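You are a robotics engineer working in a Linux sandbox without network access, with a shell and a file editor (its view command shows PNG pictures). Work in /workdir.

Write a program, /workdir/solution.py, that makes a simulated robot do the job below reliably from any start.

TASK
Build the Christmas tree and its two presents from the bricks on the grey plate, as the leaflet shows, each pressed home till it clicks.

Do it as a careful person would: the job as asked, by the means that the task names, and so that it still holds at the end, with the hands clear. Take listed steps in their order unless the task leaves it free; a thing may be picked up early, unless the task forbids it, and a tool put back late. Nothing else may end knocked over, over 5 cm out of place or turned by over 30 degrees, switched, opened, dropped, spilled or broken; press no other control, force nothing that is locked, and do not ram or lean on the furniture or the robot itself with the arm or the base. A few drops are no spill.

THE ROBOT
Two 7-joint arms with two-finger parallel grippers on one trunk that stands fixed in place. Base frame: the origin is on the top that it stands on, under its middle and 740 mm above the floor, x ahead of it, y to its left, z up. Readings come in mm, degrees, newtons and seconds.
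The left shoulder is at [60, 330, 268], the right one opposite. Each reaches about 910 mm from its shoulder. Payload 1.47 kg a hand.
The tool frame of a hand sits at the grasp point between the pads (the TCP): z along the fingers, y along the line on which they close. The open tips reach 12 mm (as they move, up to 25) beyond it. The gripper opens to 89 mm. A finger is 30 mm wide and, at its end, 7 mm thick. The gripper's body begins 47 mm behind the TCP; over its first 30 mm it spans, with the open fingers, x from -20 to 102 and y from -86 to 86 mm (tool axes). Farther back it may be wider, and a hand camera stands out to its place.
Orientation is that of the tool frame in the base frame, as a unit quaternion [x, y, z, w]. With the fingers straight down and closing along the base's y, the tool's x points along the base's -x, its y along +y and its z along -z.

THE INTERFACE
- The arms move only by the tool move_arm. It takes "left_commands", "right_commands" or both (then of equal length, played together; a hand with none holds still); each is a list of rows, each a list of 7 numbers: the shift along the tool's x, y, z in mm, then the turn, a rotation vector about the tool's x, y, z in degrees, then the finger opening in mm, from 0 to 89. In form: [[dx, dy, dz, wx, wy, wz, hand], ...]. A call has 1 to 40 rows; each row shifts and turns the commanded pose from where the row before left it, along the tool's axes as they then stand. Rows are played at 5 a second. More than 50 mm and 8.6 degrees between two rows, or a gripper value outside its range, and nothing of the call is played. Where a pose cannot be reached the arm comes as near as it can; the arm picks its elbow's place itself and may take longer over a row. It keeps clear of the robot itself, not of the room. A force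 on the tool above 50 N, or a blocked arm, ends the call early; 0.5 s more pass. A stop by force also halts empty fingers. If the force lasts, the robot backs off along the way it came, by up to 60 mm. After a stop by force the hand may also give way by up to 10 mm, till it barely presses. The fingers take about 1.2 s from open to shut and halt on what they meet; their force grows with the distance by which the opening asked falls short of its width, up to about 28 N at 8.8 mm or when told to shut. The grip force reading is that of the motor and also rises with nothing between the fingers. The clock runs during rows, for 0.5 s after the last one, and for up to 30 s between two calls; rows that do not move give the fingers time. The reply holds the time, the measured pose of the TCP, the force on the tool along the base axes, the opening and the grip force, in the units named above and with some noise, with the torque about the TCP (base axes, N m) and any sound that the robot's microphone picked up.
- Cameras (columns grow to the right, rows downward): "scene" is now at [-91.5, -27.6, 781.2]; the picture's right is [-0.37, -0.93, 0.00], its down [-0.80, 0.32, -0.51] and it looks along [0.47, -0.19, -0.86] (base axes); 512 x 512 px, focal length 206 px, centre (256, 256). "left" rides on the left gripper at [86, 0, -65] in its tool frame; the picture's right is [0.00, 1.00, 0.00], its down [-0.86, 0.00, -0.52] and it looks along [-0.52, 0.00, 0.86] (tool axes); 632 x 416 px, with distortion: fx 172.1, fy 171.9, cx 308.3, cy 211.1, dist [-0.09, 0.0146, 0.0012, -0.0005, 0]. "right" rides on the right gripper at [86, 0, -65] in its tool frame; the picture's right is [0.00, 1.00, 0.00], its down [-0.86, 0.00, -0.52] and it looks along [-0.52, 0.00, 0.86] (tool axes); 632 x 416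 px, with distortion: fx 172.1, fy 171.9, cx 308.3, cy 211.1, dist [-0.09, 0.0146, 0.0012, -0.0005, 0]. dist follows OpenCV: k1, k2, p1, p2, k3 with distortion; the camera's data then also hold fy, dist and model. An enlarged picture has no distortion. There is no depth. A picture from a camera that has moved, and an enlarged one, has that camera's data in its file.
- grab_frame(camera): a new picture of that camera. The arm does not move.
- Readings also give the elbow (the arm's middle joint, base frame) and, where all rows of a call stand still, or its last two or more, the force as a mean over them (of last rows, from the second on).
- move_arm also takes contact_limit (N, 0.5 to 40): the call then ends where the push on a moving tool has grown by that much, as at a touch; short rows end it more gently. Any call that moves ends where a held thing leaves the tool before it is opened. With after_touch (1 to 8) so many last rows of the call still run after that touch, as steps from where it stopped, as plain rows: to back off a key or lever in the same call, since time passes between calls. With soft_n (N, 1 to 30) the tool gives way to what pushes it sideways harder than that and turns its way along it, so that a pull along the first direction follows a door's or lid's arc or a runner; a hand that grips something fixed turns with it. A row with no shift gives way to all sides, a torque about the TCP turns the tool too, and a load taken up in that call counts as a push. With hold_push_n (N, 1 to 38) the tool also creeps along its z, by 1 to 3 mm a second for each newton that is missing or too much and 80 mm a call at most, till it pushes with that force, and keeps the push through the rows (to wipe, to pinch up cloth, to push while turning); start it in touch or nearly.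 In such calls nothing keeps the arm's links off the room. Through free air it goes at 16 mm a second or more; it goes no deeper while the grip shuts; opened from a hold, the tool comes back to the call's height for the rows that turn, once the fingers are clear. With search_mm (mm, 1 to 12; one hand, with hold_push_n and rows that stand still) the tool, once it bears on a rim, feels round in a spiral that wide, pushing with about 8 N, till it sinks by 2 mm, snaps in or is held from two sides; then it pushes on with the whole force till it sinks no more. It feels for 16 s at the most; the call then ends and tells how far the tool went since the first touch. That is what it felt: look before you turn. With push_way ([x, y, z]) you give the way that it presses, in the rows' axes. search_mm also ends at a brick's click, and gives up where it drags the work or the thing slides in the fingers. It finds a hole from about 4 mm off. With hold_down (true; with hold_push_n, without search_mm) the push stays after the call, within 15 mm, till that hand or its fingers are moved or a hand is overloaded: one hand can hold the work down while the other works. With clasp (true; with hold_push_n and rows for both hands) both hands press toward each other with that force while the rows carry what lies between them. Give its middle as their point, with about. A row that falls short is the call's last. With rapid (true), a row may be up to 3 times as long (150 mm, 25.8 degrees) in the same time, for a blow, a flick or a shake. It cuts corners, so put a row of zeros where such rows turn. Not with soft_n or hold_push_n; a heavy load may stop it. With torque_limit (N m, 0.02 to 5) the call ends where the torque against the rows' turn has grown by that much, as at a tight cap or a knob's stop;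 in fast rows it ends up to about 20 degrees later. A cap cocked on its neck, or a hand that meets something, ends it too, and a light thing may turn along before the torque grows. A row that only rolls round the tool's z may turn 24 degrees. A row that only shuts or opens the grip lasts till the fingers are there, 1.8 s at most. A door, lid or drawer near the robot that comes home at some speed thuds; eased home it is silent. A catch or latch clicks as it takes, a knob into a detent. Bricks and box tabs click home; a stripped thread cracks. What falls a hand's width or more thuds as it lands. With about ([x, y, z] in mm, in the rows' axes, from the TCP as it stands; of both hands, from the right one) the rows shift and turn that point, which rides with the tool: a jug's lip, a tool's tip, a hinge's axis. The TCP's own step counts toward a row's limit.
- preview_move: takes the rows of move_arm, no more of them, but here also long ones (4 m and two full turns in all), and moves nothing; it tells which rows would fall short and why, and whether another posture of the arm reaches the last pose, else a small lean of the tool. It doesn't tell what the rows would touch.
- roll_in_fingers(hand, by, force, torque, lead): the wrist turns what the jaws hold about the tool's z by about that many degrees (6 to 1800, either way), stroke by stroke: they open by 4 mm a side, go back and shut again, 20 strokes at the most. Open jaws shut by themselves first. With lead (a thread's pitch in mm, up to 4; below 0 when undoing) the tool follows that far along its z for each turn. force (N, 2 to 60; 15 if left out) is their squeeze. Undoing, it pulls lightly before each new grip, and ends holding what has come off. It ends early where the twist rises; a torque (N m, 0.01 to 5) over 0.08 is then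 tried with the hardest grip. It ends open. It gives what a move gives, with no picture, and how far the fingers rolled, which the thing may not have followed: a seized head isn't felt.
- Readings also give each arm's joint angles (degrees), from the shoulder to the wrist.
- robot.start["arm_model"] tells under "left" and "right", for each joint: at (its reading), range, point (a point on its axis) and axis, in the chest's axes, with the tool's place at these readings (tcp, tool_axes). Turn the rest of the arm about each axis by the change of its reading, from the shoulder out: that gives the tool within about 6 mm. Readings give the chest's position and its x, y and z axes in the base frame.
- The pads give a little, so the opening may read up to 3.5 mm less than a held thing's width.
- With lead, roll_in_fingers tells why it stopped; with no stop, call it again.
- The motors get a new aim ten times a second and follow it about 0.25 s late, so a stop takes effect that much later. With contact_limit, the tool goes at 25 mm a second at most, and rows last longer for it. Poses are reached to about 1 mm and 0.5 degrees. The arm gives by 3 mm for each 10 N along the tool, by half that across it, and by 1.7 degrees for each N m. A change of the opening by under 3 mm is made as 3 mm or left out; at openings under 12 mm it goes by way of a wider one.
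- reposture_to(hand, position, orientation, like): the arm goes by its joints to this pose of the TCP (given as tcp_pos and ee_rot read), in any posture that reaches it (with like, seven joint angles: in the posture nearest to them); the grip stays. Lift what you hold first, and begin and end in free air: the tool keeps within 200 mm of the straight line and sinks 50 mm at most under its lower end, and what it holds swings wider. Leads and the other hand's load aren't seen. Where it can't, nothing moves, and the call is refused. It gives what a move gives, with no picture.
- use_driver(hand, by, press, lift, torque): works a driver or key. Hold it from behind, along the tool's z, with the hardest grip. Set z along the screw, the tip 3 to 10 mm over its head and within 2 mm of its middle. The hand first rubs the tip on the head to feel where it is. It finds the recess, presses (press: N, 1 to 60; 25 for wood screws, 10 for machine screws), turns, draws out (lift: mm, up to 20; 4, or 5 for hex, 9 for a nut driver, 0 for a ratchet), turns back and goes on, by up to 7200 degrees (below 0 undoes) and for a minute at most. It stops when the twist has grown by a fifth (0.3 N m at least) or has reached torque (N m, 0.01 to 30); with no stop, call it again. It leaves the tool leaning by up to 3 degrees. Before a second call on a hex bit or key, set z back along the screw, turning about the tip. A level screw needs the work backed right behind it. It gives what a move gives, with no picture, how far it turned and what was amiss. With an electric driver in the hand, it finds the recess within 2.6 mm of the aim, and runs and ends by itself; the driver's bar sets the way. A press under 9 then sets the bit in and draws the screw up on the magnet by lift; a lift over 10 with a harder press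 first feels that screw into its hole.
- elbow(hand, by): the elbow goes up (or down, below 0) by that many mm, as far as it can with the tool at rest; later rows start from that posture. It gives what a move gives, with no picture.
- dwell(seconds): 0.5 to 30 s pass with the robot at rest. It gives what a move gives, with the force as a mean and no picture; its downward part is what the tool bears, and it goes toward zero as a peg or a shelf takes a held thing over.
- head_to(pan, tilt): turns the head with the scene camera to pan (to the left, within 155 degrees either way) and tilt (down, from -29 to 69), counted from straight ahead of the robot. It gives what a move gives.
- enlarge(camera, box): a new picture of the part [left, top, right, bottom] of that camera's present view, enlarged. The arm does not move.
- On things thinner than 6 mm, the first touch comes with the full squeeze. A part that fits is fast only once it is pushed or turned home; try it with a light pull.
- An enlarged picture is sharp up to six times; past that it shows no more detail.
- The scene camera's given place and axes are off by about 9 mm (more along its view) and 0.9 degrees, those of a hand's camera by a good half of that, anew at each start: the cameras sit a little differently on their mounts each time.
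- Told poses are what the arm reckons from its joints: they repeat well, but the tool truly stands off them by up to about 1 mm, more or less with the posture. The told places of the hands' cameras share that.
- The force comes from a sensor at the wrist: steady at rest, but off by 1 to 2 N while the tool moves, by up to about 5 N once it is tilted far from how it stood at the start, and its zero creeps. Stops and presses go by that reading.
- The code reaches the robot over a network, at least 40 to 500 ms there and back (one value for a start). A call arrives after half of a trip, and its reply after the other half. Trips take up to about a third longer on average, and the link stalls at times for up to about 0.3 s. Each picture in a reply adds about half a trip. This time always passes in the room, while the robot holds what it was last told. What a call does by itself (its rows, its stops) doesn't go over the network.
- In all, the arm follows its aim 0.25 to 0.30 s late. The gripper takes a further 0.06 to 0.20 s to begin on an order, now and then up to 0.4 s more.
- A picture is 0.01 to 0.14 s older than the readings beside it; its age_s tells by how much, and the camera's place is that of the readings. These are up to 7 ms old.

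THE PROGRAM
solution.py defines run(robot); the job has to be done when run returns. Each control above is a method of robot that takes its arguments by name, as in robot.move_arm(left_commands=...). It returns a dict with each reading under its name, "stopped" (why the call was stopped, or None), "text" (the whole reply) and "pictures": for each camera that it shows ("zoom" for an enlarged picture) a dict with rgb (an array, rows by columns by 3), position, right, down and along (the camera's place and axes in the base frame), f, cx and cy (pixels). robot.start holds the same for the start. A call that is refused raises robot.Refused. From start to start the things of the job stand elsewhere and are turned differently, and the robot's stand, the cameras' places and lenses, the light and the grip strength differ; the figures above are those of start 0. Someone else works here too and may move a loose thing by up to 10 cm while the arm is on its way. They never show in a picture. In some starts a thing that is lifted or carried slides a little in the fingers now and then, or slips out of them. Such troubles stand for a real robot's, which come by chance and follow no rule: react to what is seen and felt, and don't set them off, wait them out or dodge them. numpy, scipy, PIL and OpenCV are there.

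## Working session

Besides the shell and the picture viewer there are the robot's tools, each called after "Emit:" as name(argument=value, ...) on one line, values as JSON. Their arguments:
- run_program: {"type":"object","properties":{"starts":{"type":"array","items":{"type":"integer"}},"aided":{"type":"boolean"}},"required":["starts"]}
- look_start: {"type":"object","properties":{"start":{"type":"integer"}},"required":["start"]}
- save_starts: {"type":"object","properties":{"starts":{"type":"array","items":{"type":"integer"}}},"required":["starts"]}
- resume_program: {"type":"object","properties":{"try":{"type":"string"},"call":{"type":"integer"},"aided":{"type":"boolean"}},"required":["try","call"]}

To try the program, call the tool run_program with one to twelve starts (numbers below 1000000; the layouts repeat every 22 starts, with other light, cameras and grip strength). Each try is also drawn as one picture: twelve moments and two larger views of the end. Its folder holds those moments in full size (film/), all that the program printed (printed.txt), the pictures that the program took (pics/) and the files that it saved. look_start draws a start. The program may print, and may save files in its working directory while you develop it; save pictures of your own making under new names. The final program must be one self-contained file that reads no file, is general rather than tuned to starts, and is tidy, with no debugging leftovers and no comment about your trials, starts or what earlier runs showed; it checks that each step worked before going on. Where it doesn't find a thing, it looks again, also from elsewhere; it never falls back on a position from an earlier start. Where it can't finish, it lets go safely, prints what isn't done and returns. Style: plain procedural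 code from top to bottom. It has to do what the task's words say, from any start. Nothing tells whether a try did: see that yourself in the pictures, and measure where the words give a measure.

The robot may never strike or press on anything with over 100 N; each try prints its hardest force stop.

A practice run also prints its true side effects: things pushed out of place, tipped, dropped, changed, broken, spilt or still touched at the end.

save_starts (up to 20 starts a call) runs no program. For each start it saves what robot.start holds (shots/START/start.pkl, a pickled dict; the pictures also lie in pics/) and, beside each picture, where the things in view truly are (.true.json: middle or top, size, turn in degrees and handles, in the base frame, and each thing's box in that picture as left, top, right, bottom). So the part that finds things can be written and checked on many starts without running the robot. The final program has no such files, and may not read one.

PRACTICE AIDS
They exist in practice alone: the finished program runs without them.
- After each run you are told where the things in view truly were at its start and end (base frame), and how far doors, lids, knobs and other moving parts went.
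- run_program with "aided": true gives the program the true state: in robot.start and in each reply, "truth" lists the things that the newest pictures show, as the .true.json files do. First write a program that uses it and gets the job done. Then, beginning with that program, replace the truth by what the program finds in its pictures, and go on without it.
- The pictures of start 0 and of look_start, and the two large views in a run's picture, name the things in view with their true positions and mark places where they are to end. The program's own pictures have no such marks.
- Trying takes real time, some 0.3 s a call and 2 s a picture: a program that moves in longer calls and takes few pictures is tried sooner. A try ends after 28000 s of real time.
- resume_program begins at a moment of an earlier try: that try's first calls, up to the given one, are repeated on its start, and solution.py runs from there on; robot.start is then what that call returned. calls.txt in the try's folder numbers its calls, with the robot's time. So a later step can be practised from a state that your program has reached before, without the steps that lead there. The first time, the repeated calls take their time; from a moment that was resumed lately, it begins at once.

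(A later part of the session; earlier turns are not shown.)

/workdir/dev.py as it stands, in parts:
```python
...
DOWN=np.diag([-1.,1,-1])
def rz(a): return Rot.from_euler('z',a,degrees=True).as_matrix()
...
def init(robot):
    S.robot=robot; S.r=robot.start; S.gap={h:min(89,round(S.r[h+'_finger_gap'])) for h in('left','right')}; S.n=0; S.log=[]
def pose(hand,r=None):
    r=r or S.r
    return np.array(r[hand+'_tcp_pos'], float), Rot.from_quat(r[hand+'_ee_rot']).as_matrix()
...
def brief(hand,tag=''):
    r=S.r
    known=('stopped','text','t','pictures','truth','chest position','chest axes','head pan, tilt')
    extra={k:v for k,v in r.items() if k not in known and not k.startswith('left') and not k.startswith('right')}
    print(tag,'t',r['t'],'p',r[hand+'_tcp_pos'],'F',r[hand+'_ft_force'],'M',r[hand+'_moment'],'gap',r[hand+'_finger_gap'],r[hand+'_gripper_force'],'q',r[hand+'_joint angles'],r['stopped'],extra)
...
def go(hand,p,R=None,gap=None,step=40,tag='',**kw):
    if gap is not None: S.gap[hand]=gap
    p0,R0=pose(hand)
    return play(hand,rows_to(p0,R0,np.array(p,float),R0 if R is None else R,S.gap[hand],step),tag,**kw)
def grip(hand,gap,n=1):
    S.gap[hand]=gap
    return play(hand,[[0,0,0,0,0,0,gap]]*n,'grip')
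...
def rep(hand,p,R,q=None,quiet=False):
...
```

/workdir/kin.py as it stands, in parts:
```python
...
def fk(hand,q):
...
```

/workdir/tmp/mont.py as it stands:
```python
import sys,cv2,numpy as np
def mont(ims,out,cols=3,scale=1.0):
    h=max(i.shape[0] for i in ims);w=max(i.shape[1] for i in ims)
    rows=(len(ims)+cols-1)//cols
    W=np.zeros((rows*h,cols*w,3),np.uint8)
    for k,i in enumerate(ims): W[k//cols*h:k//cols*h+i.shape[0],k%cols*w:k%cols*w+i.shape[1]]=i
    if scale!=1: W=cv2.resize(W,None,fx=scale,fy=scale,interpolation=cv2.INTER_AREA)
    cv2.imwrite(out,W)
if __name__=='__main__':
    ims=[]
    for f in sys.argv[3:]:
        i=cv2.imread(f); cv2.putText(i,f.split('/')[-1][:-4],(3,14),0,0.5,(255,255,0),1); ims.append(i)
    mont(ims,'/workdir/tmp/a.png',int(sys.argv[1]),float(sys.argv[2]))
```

Emit:
resume_program(try="007_start0", call=44, aided=true)

```text
start 0: the program ran to its end; ended at 147 s after 123 calls; force stops 0; side effects: none; picture: runs/008_start0/film.png
truly, at the start (base frame, mm): grey base plate middle [482.0, -206.0, 15.0], turned 0.0 degrees; red two-by-four brick middle [191.0, -154.0, 22.0], turned 75.0 degrees; green two-by-six brick middle [636.0, -318.0, 22.0], turned -4.0 degrees; orange two-by-two brick middle [333.0, -134.0, 22.0], turned 176.0 degrees; green two-by-two sloped brick middle [326.0, -202.0, 22.0], turned -54.0 degrees; green two-by-two sloped brick middle [265.0, -133.0, 22.0], turned -178.0 degrees; green two-by-four brick middle [699.0, -202.0, 22.0], turned -2.0 degrees; green two-by-two sloped brick middle [615.0, -198.0, 22.0], turned -3.0 degrees; green two-by-two sloped brick middle [613.0, -131.0, 22.0], turned -178.0 degrees; green two-by-two brick middle [102.0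, -122.0, 12.0], turned -70.0 degrees; yellow round brick middle [216.0, -334.0, 22.0], turned -159.0 degrees; blue two-by-two brick middle [782.0, -297.0, 22.0], turned 117.0 degrees; red two-by-two brick middle [380.0, -260.0, 22.0], turned 101.0 degrees; brick tree leaflet middle [535.0, 104.0, 133.0], turned 11.0 degrees; brick board middle [480.0, -205.0, 5.0], turned 0.0 degrees
truly, at the end (base frame, mm): grey base plate middle [482.0, -206.0, 15.0], turned 0.0 degrees; red two-by-four brick middle [191.0, -154.0, 22.0], turned 75.0 degrees; green two-by-six brick middle [636.0, -318.0, 22.0], turned -4.0 degrees; orange two-by-two brick middle [333.0, -134.0, 22.0], turned 176.0 degrees; green two-by-two sloped brick middle [326.0, -202.0, 22.0], turned -54.0 degrees; green two-by-two sloped brick middle [265.0, -133.0, 22.0], turned -178.0 degrees; green two-by-four brick middle [699.0, -202.0, 22.0], turned -2.0 degrees; green two-by-two sloped brick middle [615.0, -198.0, 22.0], turned -3.0 degrees; green two-by-two sloped brick middle [613.0, -131.0, 22.0], turned -178.0 degrees; green two-by-two brick middle [102.0, -122.0, 12.0], turned -70.0 degrees; yellow round brick middle [216.0, -334.0, 22.0], turned -159.0 degrees; blue two-by-two brick middle [782.0, -297.0, 22.0], turned 117.0 degrees; red two-by-two brick middle [380.0, -260.0, 22.0], turned 101.0 degrees; brick board middle [480.0, -205.0, 5.0], turned 0.0 degrees; brick tree leaflet middle [535.0, 104.0, 133.0], turned 11.0 degrees
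pitch 0 cam 0 rmin 130.0 | ort: row 1 (row 1: joint 2, 4 at its end (1 is at the shoulder); short by 54.0 mm and 7.0 degrees; no clea | right hand would fall short: row 1 (row 1: joint 2, 4 at its end (1 is at the shoulder); short by 45.0 mm and 5.0 degrees; another posture of the arm reaches the last pose)
right az 35 pitch 15 cam 0 rmin 100.0 | ort: row 1 (row 1: the arm would meet the robot's body; short by 8.0 mm and 1.0 degrees; no clear posture  | every row is in reach
right az 35 pitch 30 cam 0 rmin 80.0 | ort: row 1 (row 1: the arm would meet the robot's body; short by 8.0 mm and 1.0 degrees; no clear posture  | every row is in reach
right az 35 pitch 45 cam 0 rmin 80.0 | ort: row 1 (row 1: the arm would meet the robot's body; short by 4.0 mm and 1.0 degrees; no clear posture  | every row is in reach
right az 35 pitch 0 cam 90 rmin 160.0 | ort: row 1 (row 1: joint 4 at its end (1 is at the shoulder); short by 26.0 mm and 12.0 degrees; no clear  | right hand would fall short: row 1 (row 1: joint 2, 4 at its end (1 is at the shoulder); short by 13.0 mm and 6.0 degrees; another posture of the arm reaches the last pose)
right az 35 pitch 15 cam 90 rmin 140.0 | ort: row 1 (row 1: the arm would meet the robot's body; short by 5.0 mm and 2.0 degrees; no clear posture  | every row is in reach
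right az 35 pitch 30 cam 90 rmin 130.0 | ort: row 1 (row 1: the arm would meet the robot's body; short by 3.0 mm and 1.0 degrees; no clear posture  | every row is in reach
right az 35 pitch 45 cam 90 rmin 110.0 | ort: row 1 (row 1: the arm would meet the robot's body; short by 15.0 mm and 7.0 degrees; no clear posture | every row is in reach
right az 35 pitch 0 cam 180 rmin 180.0 | ort: row 1 (row 1: joint 4, 7 at its end (1 is at the shoulder); short by 37.0 mm and 20.0 degrees; no cle | right hand would fall short: row 1 (row 1: joint 4, 7 at its end (1 is at the shoulder); short by 30.0 mm and 17.0 degrees; another posture of the arm reaches the last pose)
right az 35 pitch 15 cam 180 rmin 150.0 | ort: row 1 (row 1: the arm would meet the robot's body; short by 9.0 mm and 5.0 degrees; no clear posture  | every row is in reach
right az 35 pitch 30 cam 180 rmin 110.0 | ort: row 1 (row 1: the arm would meet the robot's body; short by 13.0 mm and 6.0 degrees; no clear posture | every row is in reach
right az 35 pitch 45 cam 180 rmin 80.0 | ort: row 1 (row 1: the arm would meet the robot's body; short by 6.0 mm and 3.0 degrees; no clear posture  | every row is in reach
```

```bash
cd /workdir; cut -c1-330 runs/008_start0/printed.txt
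```

```text
left az 35 pitch 0 cam 0 rmin 166.25 | rt: row 1 (row 1: the arm would meet the other arm; short by 18.0 mm and 2.0 degrees; no clear posture rea | every row is in reach
left az 35 pitch 15 cam 0 rmin 110.0 | rt: row 1 (row 1: the arm would meet the other arm; short by 120.0 mm and 16.0 degrees; no clear posture r | left hand would fall short: row 1 (row 1: the arm would meet the other arm; short by 99.0 mm and 12.0 degrees; another posture of the arm reaches the last pose)
left az 35 pitch 30 cam 0 rmin 78.75 | rt: row 1 (row 1: the arm would meet the other arm; short by 121.0 mm and 18.0 degrees; no clear posture r | every row is in reach
left az 35 pitch 0 cam 90 rmin 166.25 | rt: row 1 (row 1: the arm would meet the other arm; short by 32.0 mm and 14.0 degrees; no clear posture re | left hand would fall short: row 1 (row 1: the arm would meet the other arm; short by 24.0 mm and 10.0 degrees; another posture of the arm reaches the last pose)
left az 35 pitch 15 cam 90 rmin 135.0 | rt: row 1 (row 1: the arm would meet the robot's body; short by 10.0 mm and 5.0 degrees; no clear posture  | every row is in reach
left az 35 pitch 30 cam 90 rmin 122.5 | rt: row 1 (row 1: the arm would meet the robot's body; short by 13.0 mm and 6.0 degrees; no clear posture  | every row is in reach
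left az 35 pitch 0 cam 180 rmin 178.75 | rt: row 1 (row 1: the arm would meet the robot's body; short by 20.0 mm and 11.0 degrees; no clear posture | every row is in reach
left az 35 pitch 15 cam 180 rmin 147.5 | rt: row 1 (row 1: the arm would meet the other arm; short by 164.0 mm and 84.0 degrees; no clear posture r | every row is in reach
left az 35 pitch 30 cam 180 rmin 110.0 | rt: row 1 (row 1: the arm would meet the other arm; short by 182.0 mm and 90.0 degrees; no clear posture r | left hand would fall short: row 1 (row 1: the arm would meet the other arm; short by 174.0 mm and 87.0 degrees; another posture of the arm reaches the last pose)
left az 35 pitch 45 cam 180 rmin 78.75 | rt: row 1 (row 1: the arm would meet the other arm; short by 197.0 mm and 94.0 degrees; no clear posture r | left hand would fall short: row 1 (row 1: the arm would meet the other arm; short by 190.0 mm and 92.0 degrees; another posture of the arm reaches the last pose)
left az 0 pitch 25 cam 0 rmin 78.75 | rt: row 1 (row 1: the arm would meet the other arm; short by 162.0 mm and 13.0 degrees; no clear posture r | every row is in reach
left az 70 pitch 25 cam 0 rmin 78.75 | rt: row 1 (row 1: the arm would meet the other arm; short by 171.0 mm and 40.0 degrees; no clear posture r | left hand would fall short: row 1 (row 1: the arm would meet the other arm; short by 164.0 mm and 38.0 degrees; another posture of the arm reaches the last pose)
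rep [350, 50, 420] like [ 43.97 -11.92   0.02  97.9    0.01  94.01  43.99] 0.0 got [45.0, -11.8, -0.7, 97.8, -0.3, 93.9, 44.3] dt 27.6 None
rep [300, 480, 420] like [ -32.6   -34.04    0.36  115.66    0.21   98.39 -122.27] 0.0 got [-32.4, -34.0, 0.1, 115.6, 0.3, 98.4, -122.2] dt 5.2 None
rep [400, -250, 200] like [ 13.29 -21.63  -0.04 143.14  -0.02  58.49  13.26] 0.0 got [12.9, -21.7, 0.3, 143.3, 0.3, 58.3, 13.0] dt 3.9 None
right az 35 pitch 0 cam 0 rmin 130.0 | ort: row 1 (row 1: joint 2, 4 at its end (1 is at the shoulder); short by 54.0 mm and 7.0 degrees; no clea | right hand would fall short: row 1 (row 1: joint 2, 4 at its end (1 is at the shoulder); short by 45.0 mm and 5.0 degrees; another posture of the arm reaches the last pose)
right az 35 pitch 15 cam 0 rmin 100.0 | ort: row 1 (row 1: the arm would meet the robot's body; short by 8.0 mm and 1.0 degrees; no clear posture  | every row is in reach
right az 35 pitch 30 cam 0 rmin 80.0 | ort: row 1 (row 1: the arm would meet the robot's body; short by 8.0 mm and 1.0 degrees; no clear posture  | every row is in reach
right az 35 pitch 45 cam 0 rmin 80.0 | ort: row 1 (row 1: the arm would meet the robot's body; short by 4.0 mm and 1.0 degrees; no clear posture  | every row is in reach
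right az 35 pitch 0 cam 90 rmin 160.0 | ort: row 1 (row 1: joint 4 at its end (1 is at the shoulder); short by 26.0 mm and 12.0 degrees; no clear  | right hand would fall short: row 1 (row 1: joint 2, 4 at its end (1 is at the shoulder); short by 13.0 mm and 6.0 degrees; another posture of the arm reaches the last pose)
right az 35 pitch 15 cam 90 rmin 140.0 | ort: row 1 (row 1: the arm would meet the robot's body; short by 5.0 mm and 2.0 degrees; no clear posture  | every row is in reach
right az 35 pitch 30 cam 90 rmin 130.0 | ort: row 1 (row 1: the arm would meet the robot's body; short by 3.0 mm and 1.0 degrees; no clear posture  | every row is in reach
right az 35 pitch 45 cam 90 rmin 110.0 | ort: row 1 (row 1: the arm would meet the robot's body; short by 15.0 mm and 7.0 degrees; no clear posture | every row is in reach
right az 35 pitch 0 cam 180 rmin 180.0 | ort: row 1 (row 1: joint 4, 7 at its end (1 is at the shoulder); short by 37.0 mm and 20.0 degrees; no cle | right hand would fall short: row 1 (row 1: joint 4, 7 at its end (1 is at the shoulder); short by 30.0 mm and 17.0 degrees; another posture of the arm reaches the last pose)
right az 35 pitch 15 cam 180 rmin 150.0 | ort: row 1 (row 1: the arm would meet the robot's body; short by 9.0 mm and 5.0 degrees; no clear posture  | every row is in reach
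right az 35 pitch 30 cam 180 rmin 110.0 | ort: row 1 (row 1: the arm would meet the robot's body; short by 13.0 mm and 6.0 degrees; no clear posture | every row is in reach
right az 35 pitch 45 cam 180 rmin 80.0 | ort: row 1 (row 1: the arm would meet the robot's body; short by 6.0 mm and 3.0 degrees; no clear posture  | every row is in reach
```

```bash
cd /workdir; cat > tmp/m.py <<'EOF'
import pickle,numpy as np
from scipy.spatial.transform import Rotation as Rot
np.set_printoptions(precision=3,suppress=True,linewidth=150)
L=pickle.load(open('runs/005_start7/exp1.pkl','rb'))
for e in L:
    p=e['pic'];t,R=e['pose']
    print(e['tag'],p['rgb'].shape,p['f'],p['cx'],p['cy'],R.T@(p['position']-t),Rot.from_matrix(R.T@np.array([p['right'],p['down'],p['along']]).T).as_rotvec(degrees=True), t)
EOF
python3 tmp/m.py; python3 -c "
import cv2
i=cv2.imread('runs/005_start7/pics/061_zoom.png')[70:370,170:470]
j=cv2.imread('runs/005_start7/pics/047_zoom.png')[0:300,170:470]
import numpy as np
cv2.imwrite('tmp/a.png',cv2.resize(np.hstack([i,j]),None,fx=3,fy=3,interpolation=cv2.INTER_CUBIC))"
```

```text
plate (416, 632, 3) 172.1 308.3 211.1 [ 86.573  -0.101 -63.774] [-24.345 -24.322  87.511] [ 481.9 -206.2  120.2]
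plate (415, 632, 3) 402.7 316.3 237.2 [ 86.474  -0.1   -63.674] [-24.354 -24.274  87.518] [ 481.9 -206.2  120.2]
plate (415, 632, 3) 1003.7 317.4 273.8 [ 86.473  -0.2   -63.673] [-24.365 -24.244  87.526] [ 481.9 -206.2  120.2]
plate (416, 632, 3) 172.1 308.3 211.1 [ 86.685  -0.101 -63.881] [-24.336 -24.41   87.514] [ 482.  -205.8   58.9]
plate (415, 632, 3) 400.7 316.1 140.6 [ 86.686  -0.101 -63.981] [-24.367 -24.44   87.511] [ 482.  -205.8   58.9]
plate (415, 632, 3) 1000.8 317.7 53.5 [ 86.686  -0.101 -63.981] [-24.394 -24.458  87.512] [ 482.  -205.8   58.9]
plate (416, 632, 3) 172.1 308.3 211.1 [ 86.309   0.298 -64.122] [-24.411 -24.373  87.668] [ 482.  -205.4   81.4]
plate (415, 632, 3) 402.9 316.1 186.1 [ 86.308   0.398 -64.122] [-24.406 -24.382  87.704] [ 482.  -205.4   81.4]
plate (415, 632, 3) 1005.1 317.4 154.4 [ 86.308   0.398 -64.122] [-24.399 -24.38   87.732] [ 482.  -205.4   81.4]
plate (416, 632, 3) 172.1 308.3 211.1 [ 86.632  -0.149 -63.98 ] [-24.29  -24.398  87.577] [ 482.  -205.5   79.7]
plate (415, 632, 3) 402.9 318.9 180.9 [ 86.582  -0.235 -63.98 ] [-24.281 -24.376  87.589] [ 482.  -205.5   79.7]
plate (415, 632, 3) 1006.6 323.4 148.6 [ 86.532  -0.322 -63.979] [-24.274 -24.351  87.596] [ 482.  -205.5   79.7]
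red22 (415, 632, 3) 1005.1 317.7 172.3 [ 86.314   0.144 -63.993] [-24.136 -24.386  87.644] [ 305.1 -267.4   89.9]
red22 (415, 632, 3) 643.2 320.8 30.9 [ 86.61    0.    -63.994] [-24.405 -24.376  87.609] [ 305.9 -266.2   40.5]
red22 (415, 632, 3) 643.2 316.7 30.9 [ 86.375   0.094 -63.869] [-24.383 -24.359  87.628] [ 305.9 -266.9   40.6]
hover (415, 632, 3) 514.9 319.9 134.2 [ 86.828  -0.072 -63.628] [-24.37  -24.523  87.53 ] [ 435.3 -237.6   75.4]
 (416, 632, 3) 172.1 308.3 211.1 [ 86.928  -0.072 -63.527] [-24.378 -24.518  87.524] [ 435.3 -237.6   75.4]
hover (415, 632, 3) 651.3 312.6 66.9 [ 86.445  -0.001 -63.947] [-24.344 -24.407  87.516] [ 432.7 -238.5   54. ]
pushed (415, 632, 3) 650.9 316.7 59.0 [ 86.629   0.027 -64.127] [-24.335 -24.423  87.561] [ 434.8 -237.9   50.1]
done (415, 632, 3) 1012.3 317.7 169.1 [ 86.391  -0.255 -63.993] [-24.368 -24.327  87.558] [ 432.4 -238.2   92.5]
```

View /workdir/tmp/a.png

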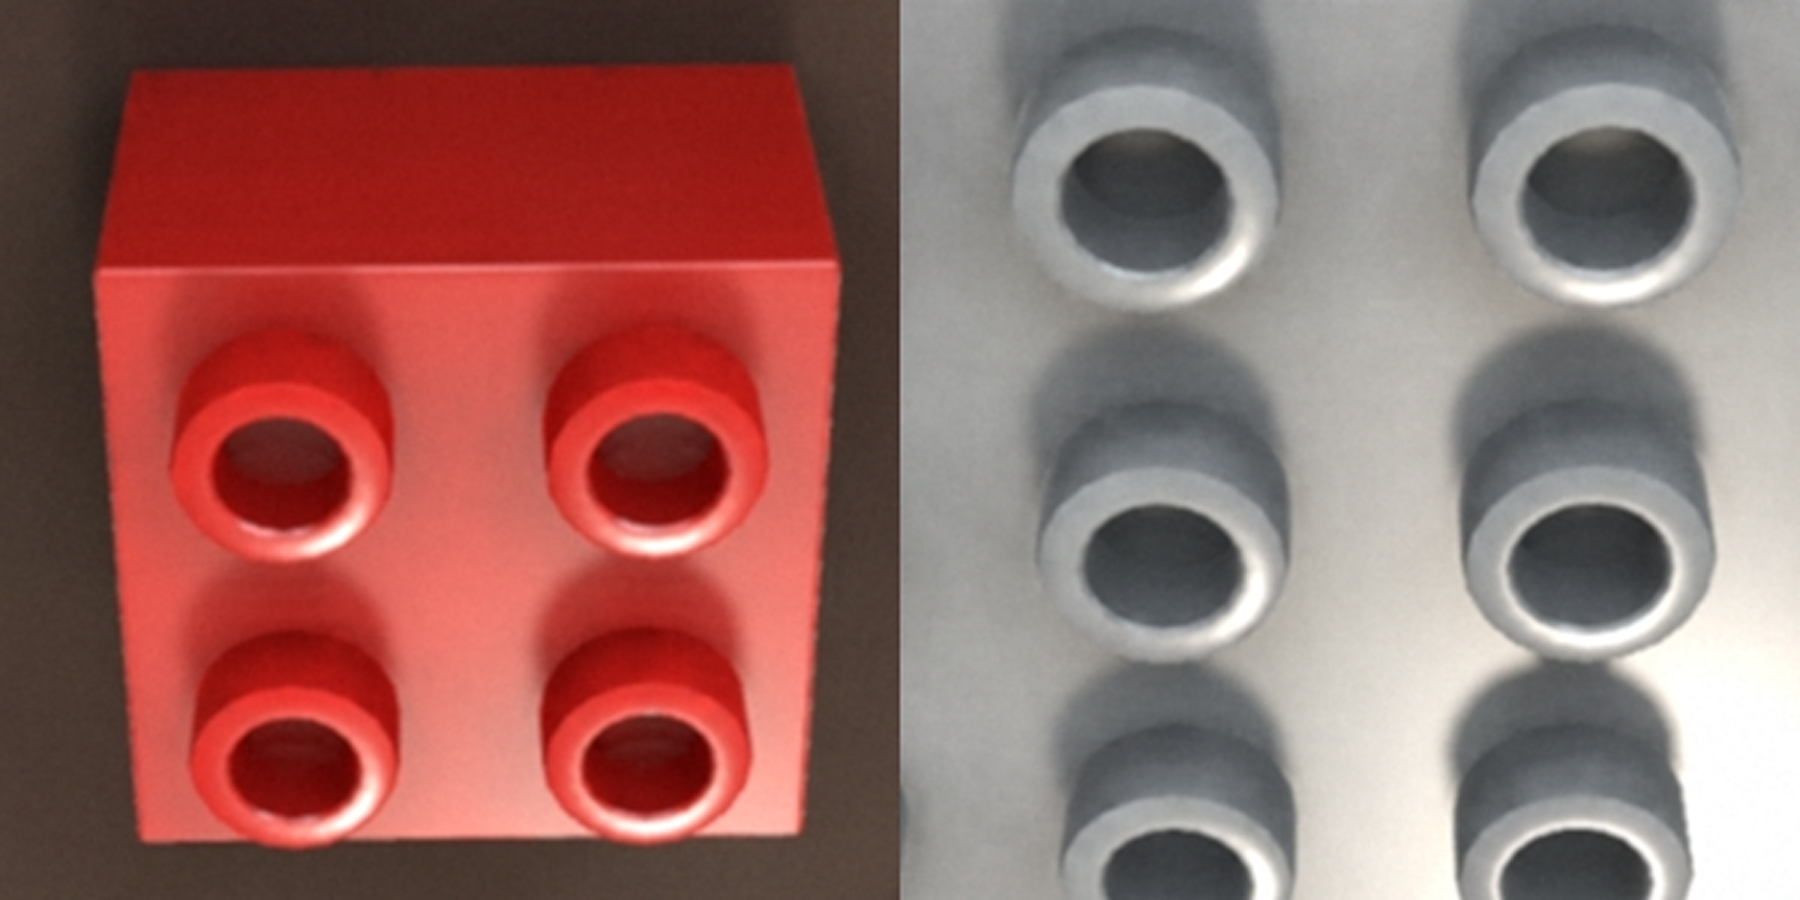

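```bash
cd /workdir; cat > solution.py <<'EOF'
import sys; sys.path.insert(0,'/workdir')
from dev import *
def run(robot):
    init(robot)
    P=robot.start['pictures']['scene']
    p,R=pose('left')
    go('left',p+[0,0,100]); rep('left',[300,480,420],rz(90)@DOWN)
    c=P['position']; X=np.array([430,-80,330.]); v=(X-c)/np.linalg.norm(X-c)
    z=np.cross(v,[0,0,1]); z=-z/np.linalg.norm(z)
    out=[]
    for gap in (32,60):
      for x in (-v,np.cross(v,z)):
        R=np.array([x,np.cross(z,x),z]).T
        rep('right',X+z*90,R); grip('right',gap)
        d=X-c; u=P['cx']+P['f']*(d@P['right'])/(d@P['along']); w=P['cy']+P['f']*(d@P['down'])/(d@P['along'])
        r=robot.enlarge(camera='scene',box=[int(u-60),int(w-60),int(u+60),int(w+60)])
        out.append((r['pictures']['zoom'],pose('right')))
    pickle.dump(out,open('hand.pkl','wb'))
EOF
```

```text
(no output)
```

Emit:
run_program(starts=[0], aided=true)

```text
start 0: the program ran to its end; ended at 35 s after 14 calls; force stops 0; side effects: none; picture: runs/009_start0/film.png
truly, at the start (base frame, mm): grey base plate middle [482.0, -206.0, 15.0], turned 0.0 degrees; red two-by-four brick middle [191.0, -154.0, 22.0], turned 75.0 degrees; green two-by-six brick middle [636.0, -318.0, 22.0], turned -4.0 degrees; orange two-by-two brick middle [333.0, -134.0, 22.0], turned 176.0 degrees; green two-by-two sloped brick middle [326.0, -202.0, 22.0], turned -54.0 degrees; green two-by-two sloped brick middle [265.0, -133.0, 22.0], turned -178.0 degrees; green two-by-four brick middle [699.0, -202.0, 22.0], turned -2.0 degrees; green two-by-two sloped brick middle [615.0, -198.0, 22.0], turned -3.0 degrees; green two-by-two sloped brick middle [613.0, -131.0, 22.0], turned -178.0 degrees;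 green two-by-two brick middle [102.0, -122.0, 12.0], turned -70.0 degrees; yellow round brick middle [216.0, -334.0, 22.0], turned -159.0 degrees; blue two-by-two brick middle [782.0, -297.0, 22.0], turned 117.0 degrees; red two-by-two brick middle [380.0, -260.0, 22.0], turned 101.0 degrees; brick tree leaflet middle [535.0, 104.0, 133.0], turned 11.0 degrees; brick board middle [480.0, -205.0, 5.0], turned 0.0 degrees
truly, at the end (base frame, mm): grey base plate middle [482.0, -206.0, 15.0], turned 0.0 degrees; red two-by-four brick middle [191.0, -154.0, 22.0], turned 75.0 degrees; green two-by-six brick middle [636.0, -318.0, 22.0], turned -4.0 degrees; orange two-by-two brick middle [333.0, -134.0, 22.0], turned 176.0 degrees; green two-by-two sloped brick middle [326.0, -202.0, 22.0], turned -54.0 degrees; green two-by-two sloped brick middle [265.0, -133.0, 22.0], turned -178.0 degrees; green two-by-four brick middle [699.0, -202.0, 22.0], turned -2.0 degrees; green two-by-two sloped brick middle [615.0, -198.0, 22.0], turned -3.0 degrees; green two-by-two sloped brick middle [613.0, -131.0, 22.0], turned -178.0 degrees; green two-by-two brick middle [102.0, -122.0, 12.0], turned -70.0 degrees; yellow round brick middle [216.0, -334.0, 22.0], turned -159.0 degrees; red two-by-two brick middle [380.0, -260.0, 22.0], turned 101.0 degrees; brick tree leaflet middle [534.0, 103.0, 133.0], turned 11.0 degrees; brick board middle [480.0, -205.0, 5.0], turned 0.0 degrees
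 t 1.4 p [388.9, -38.1, 418.8] F [0.1, -0.1, -0.1] M [0.01, 0.02, 0.0] gap 88.7 0.1 q [42.8, 6.6, 5.9, 77.4, -0.6, 96.2, -131.3] None {}
rep [300, 480, 420] like [ -32.6   -34.04    0.36  115.66    0.21   98.39 -122.27] 0.0 got [-32.4, -34.1, 0.2, 115.7, 0.2, 98.4, -122.3] dt 2.7 None
rep [439.     9.55 330.  ] like [ 38.88  25.35 -28.42 125.93 -68.14 -89.93 -15.92] 0.0 got [116.5, -76.6, -73.4, 143.8, 53.4, 2.5, -171.4] dt 7.4 None
grip t 13.7 p [438.9, 9.2, 329.9] F [-0.2, -0.6, 0.0] M [-0.06, 0.02, 0.0] gap 31.6 0.1 q [116.5, -76.5, -73.4, 143.8, 53.4, 2.5, -171.3] None {}
rep [439.     9.55 330.  ] like [ 15.61  22.47  -2.84 126.83 -73.25 -81.46  70.37] 0.0 got [-63.0, 83.5, 100.5, 148.2, 10.4, -1.6, -47.4] dt 6.5 None
grip t 21.4 p [439.0, 9.2, 329.7] F [-0.4, -0.6, 0.0] M [-0.07, 0.02, -0.02] gap 31.6 0.1 q [-62.9, 83.5, 100.5, 148.1, 10.4, -1.6, -47.4] None {}
rep [439.     9.55 330.  ] like [ 38.88  25.35 -28.42 125.93 -68.14 -89.93 -15.92] 0.0 got [127.3, -74.5, -95.1, 121.9, -133.6, -20.9, 3.4] dt 6.1 None
grip t 29.1 p [439.1, 10.0, 329.9] F [-0.2, -0.6, -0.2] M [-0.04, 0.02, 0.0] gap 59.7 0.1 q [127.3, -74.3, -95.1, 121.9, -133.6, -20.9, 3.5] None {}
rep [439.     9.55 330.  ] like [ 15.61  22.47  -2.84 126.83 -73.25 -81.46  70.37] 0.0 got [14.2, 22.3, -1.4, 127.0, -73.6, -81.0, 70.5] dt 4.0 None
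grip t 34.2 p [438.9, 9.7, 330.0] F [-0.4, -0.6, -0.3] M [-0.03, 0.01, -0.02] gap 59.7 0.1 q [14.3, 22.4, -1.5, 126.8, -73.5, -80.9, 70.4] None {}
```

```bash
cd /workdir; cat > tmp/h.py <<'EOF'
import pickle,numpy as np,cv2,glob
from mont import mont
ims=[]
for k,(P,(t,R)) in enumerate(pickle.load(open(glob.glob('runs/*/hand.pkl')[-1],'rb'))):
    a=R[:,1] if k%2==0 else R[:,0]
    s=3
    zz,aa=np.meshgrid(np.arange(-270*s,50*s)/s,np.arange(-130*s,130*s)/s)
    X=t+zz[...,None]*R[:,2]+aa[...,None]*a-P['position']
    u=P['cx']+P['f']*(X@P['right'])/(X@P['along']); w=P['cy']+P['f']*(X@P['down'])/(X@P['along'])
    im=cv2.remap(P['rgb'][...,::-1].copy(),u.astype('f4'),w.astype('f4'),cv2.INTER_CUBIC)
    im=(255*(im/255.)**0.7).astype('u1')
    for z in range(-260,50,20): cv2.line(im,((z+270)*s,0),((z+270)*s,999),(255,200,0),1); cv2.putText(im,str(z),((z+270)*s,12),0,.4,(0,255,255),1)
    for z in range(-120,130,20): cv2.line(im,(0,(z+130)*s),(999,(z+130)*s),(255,200,0),1); cv2.putText(im,str(z),(0,(z+130)*s),0,.4,(0,255,255),1)
    ims.append(im)
mont(ims,'tmp/a.png',2)
EOF
python3 tmp/h.py
```

```text
(no output)
```

View /workdir/tmp/a.png

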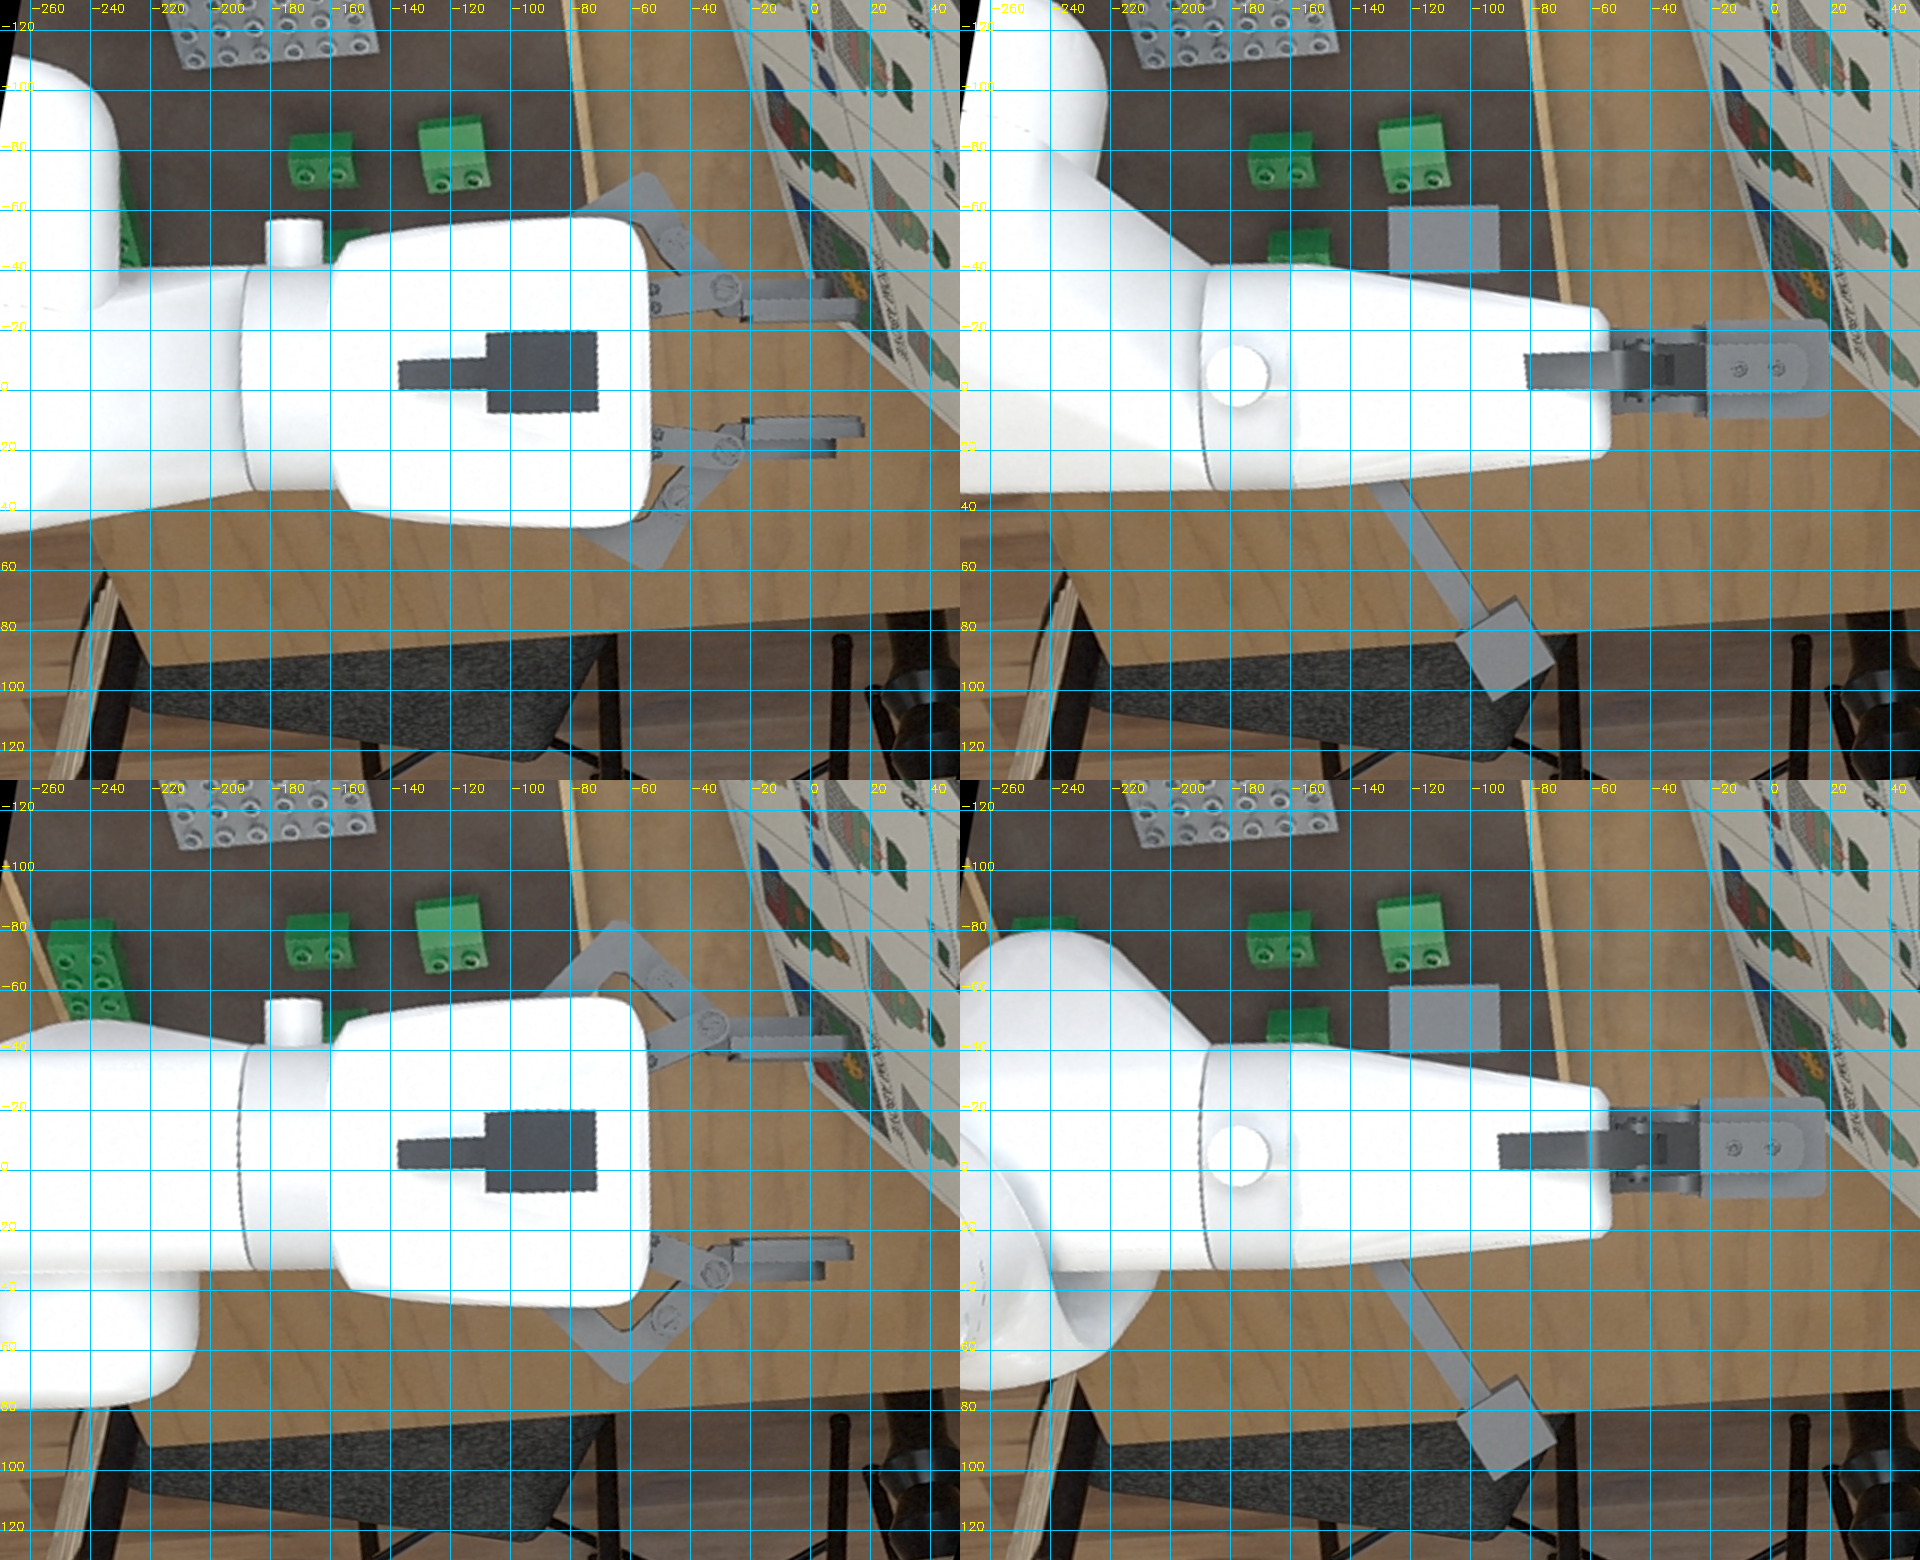

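```bash
cd /workdir; cat > tmp/sph.py <<'EOF'
import pickle,numpy as np,cv2,sys
sys.path.insert(0,'/workdir')
from kin import *
from mont import mont
# link, x, y(out), z, r  in the link frame (origin at its joint)
SP=[(0,0,0,-200,62),(0,0,0,-100,62),(0,0,0,0,68),(1,0,80,0,66),(1,0,85,60,60),(1,0,75,120,62),(1,0,15,165,62),(2,15,0,235,62),(3,0,-10,0,66),(3,0,65,0,62),
 (3,-35,70,55,58),(3,-70,45,110,60),(3,-77,0,160,55),(4,0,0,-130,50),(4,0,-35,-80,52),(4,0,-60,-40,52),(4,0,-55,0,56),(5,0,10,0,56),(5,-60,0,20,58),(5,-76,0,65,50)]
ims=[]
for s in (0,2,3,8,14,19):
    st=pickle.load(open(f'shots/{s}/start.pkl','rb')); P=st['pictures']['scene']
    im=cv2.resize(P['rgb'][...,::-1],None,fx=1.3,fy=1.3)
    for h in ('left','right'):
        p,R,Pj,A,Rs=fk(h,st[h+'_joint angles']); sg=1 if h=='left' else -1
        for l,x,y,z,r in SP:
            if l==2: z-=293
            c=Pj[0,l]+Rs[0,l]@[x,y*sg,z]-P['position']
            d=c/np.linalg.norm(c); a=np.cross(d,[0,0,1]);a/=np.linalg.norm(a);b=np.cross(d,a)
            t=np.linspace(0,6.3,30); X=c+r*(np.cos(t)[:,None]*a+np.sin(t)[:,None]*b)
            uv=np.c_[P['cx']+P['f']*(X@P['right'])/(X@P['along']),P['cy']+P['f']*(X@P['down'])/(X@P['along'])]
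            cv2.polylines(im,[(uv*1.3).astype(int)],True,[(0,0,255),(0,160,0),(255,0,0),(0,128,255),(255,0,255),(255,200,0)][l],1)
    ims.append(im)
mont(ims,'tmp/a.png',3)
EOF
python3 tmp/sph.py
```

```text
(no output)
```

View /workdir/tmp/a.png

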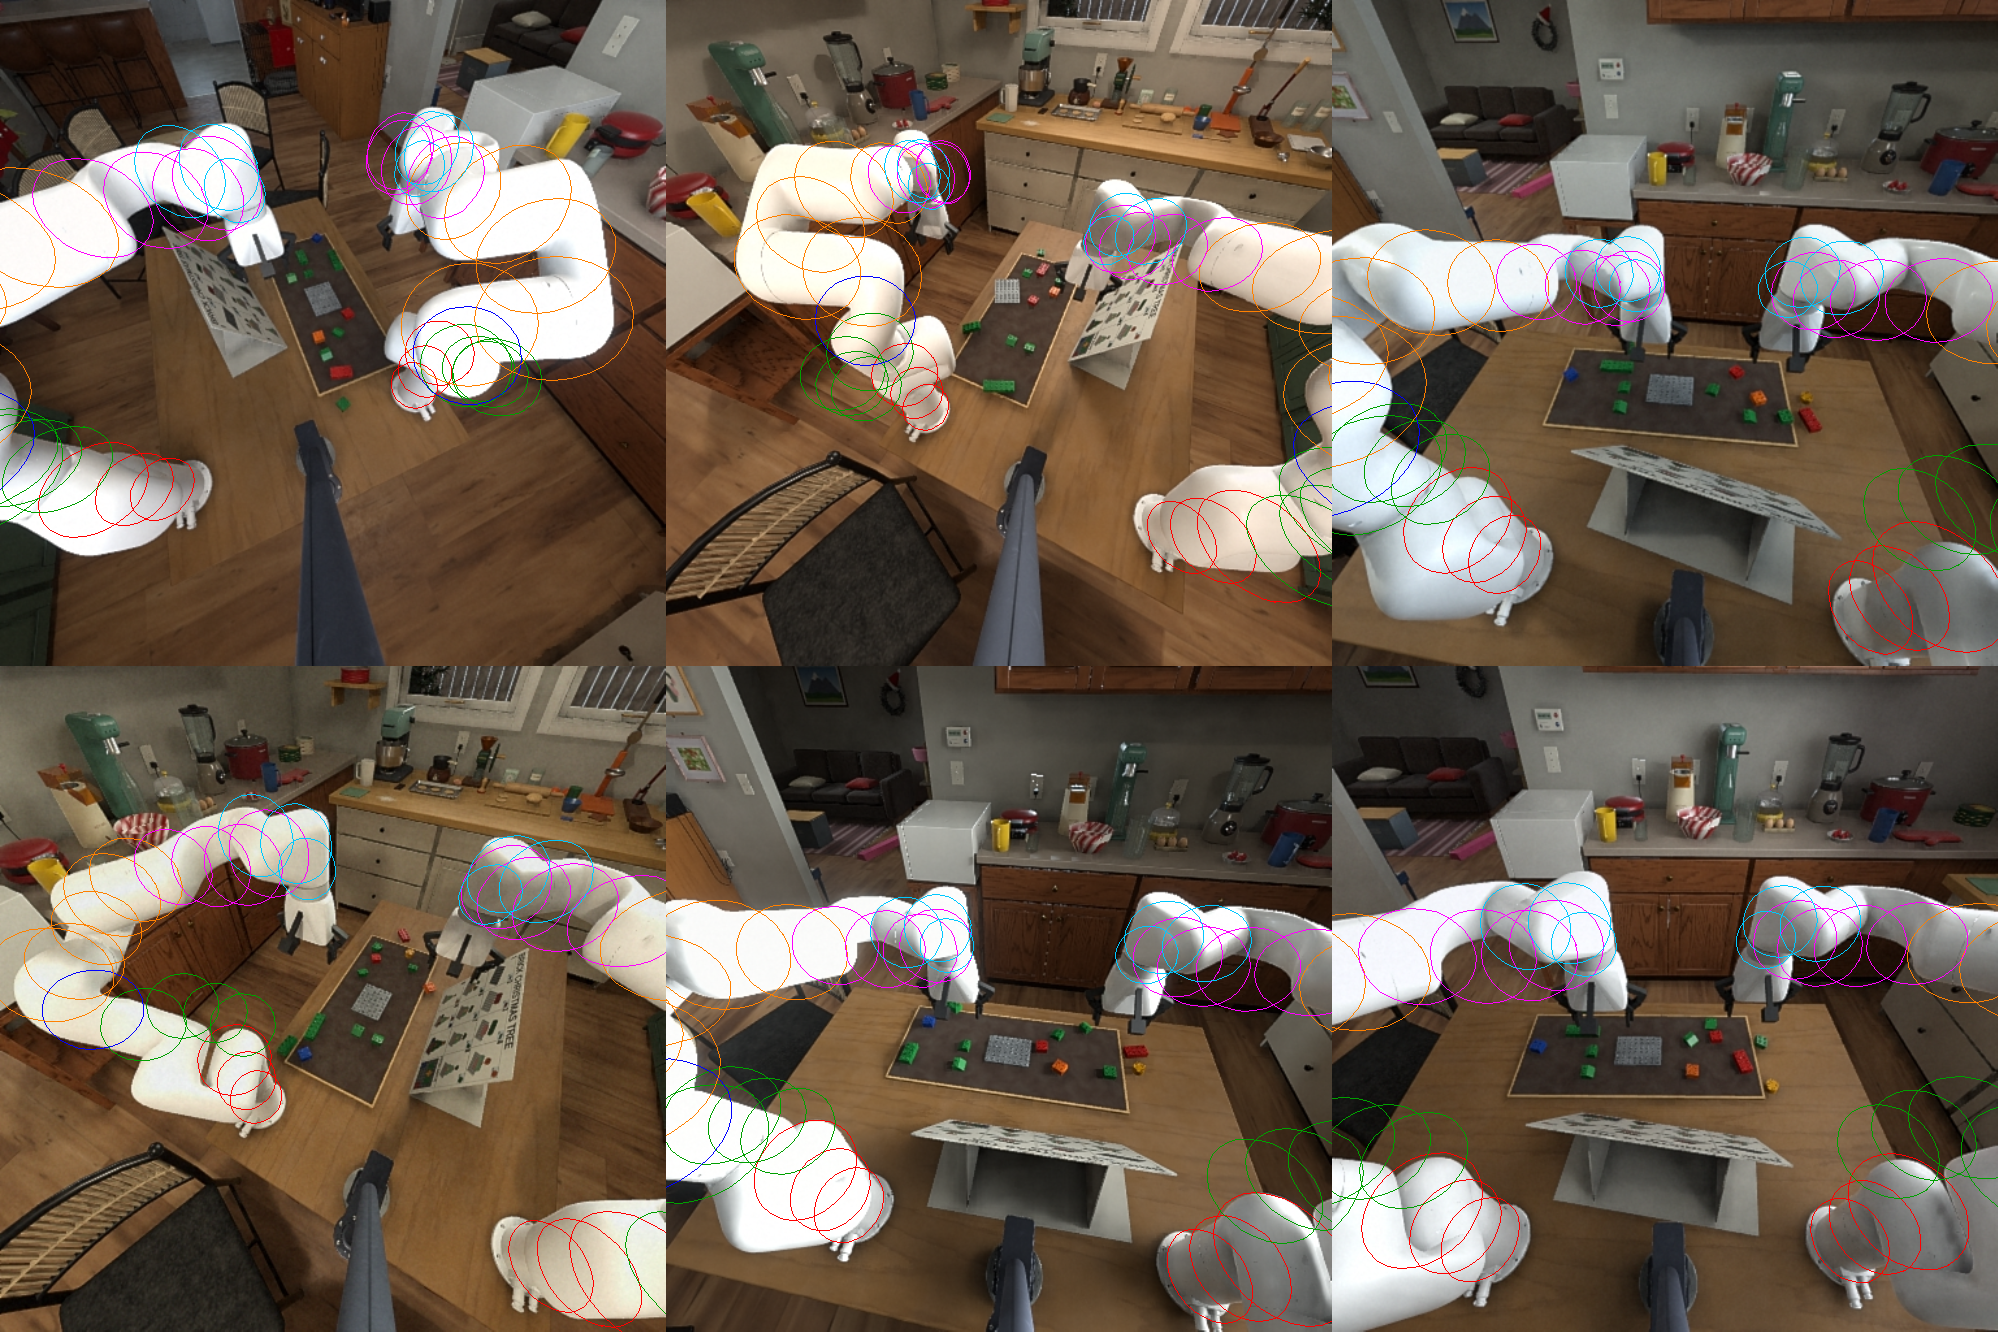

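```bash
cd /workdir; sed -i "s/^SP=.*/SP=[(0,0,0,-200,62),(0,0,0,-100,62),(0,0,0,0,62),(1,0,-80,0,62),(1,0,-85,60,56),(1,0,-70,120,60),(1,0,-10,165,58),(2,15,0,235,60),(3,0,0,0,62),(3,0,70,0,60),/; s/^ (3,-35.*/ (3,-35,75,55,56),(3,-70,45,110,58),(3,-77,0,160,52),(4,0,0,-130,48),(4,0,35,-80,48),(4,0,60,-40,48),(4,0,55,0,52),(5,0,-5,0,52),(5,-60,0,10,56),(5,-76,0,65,46)]/" tmp/sph.py; python3 tmp/sph.py
```

```text
(no output)
```

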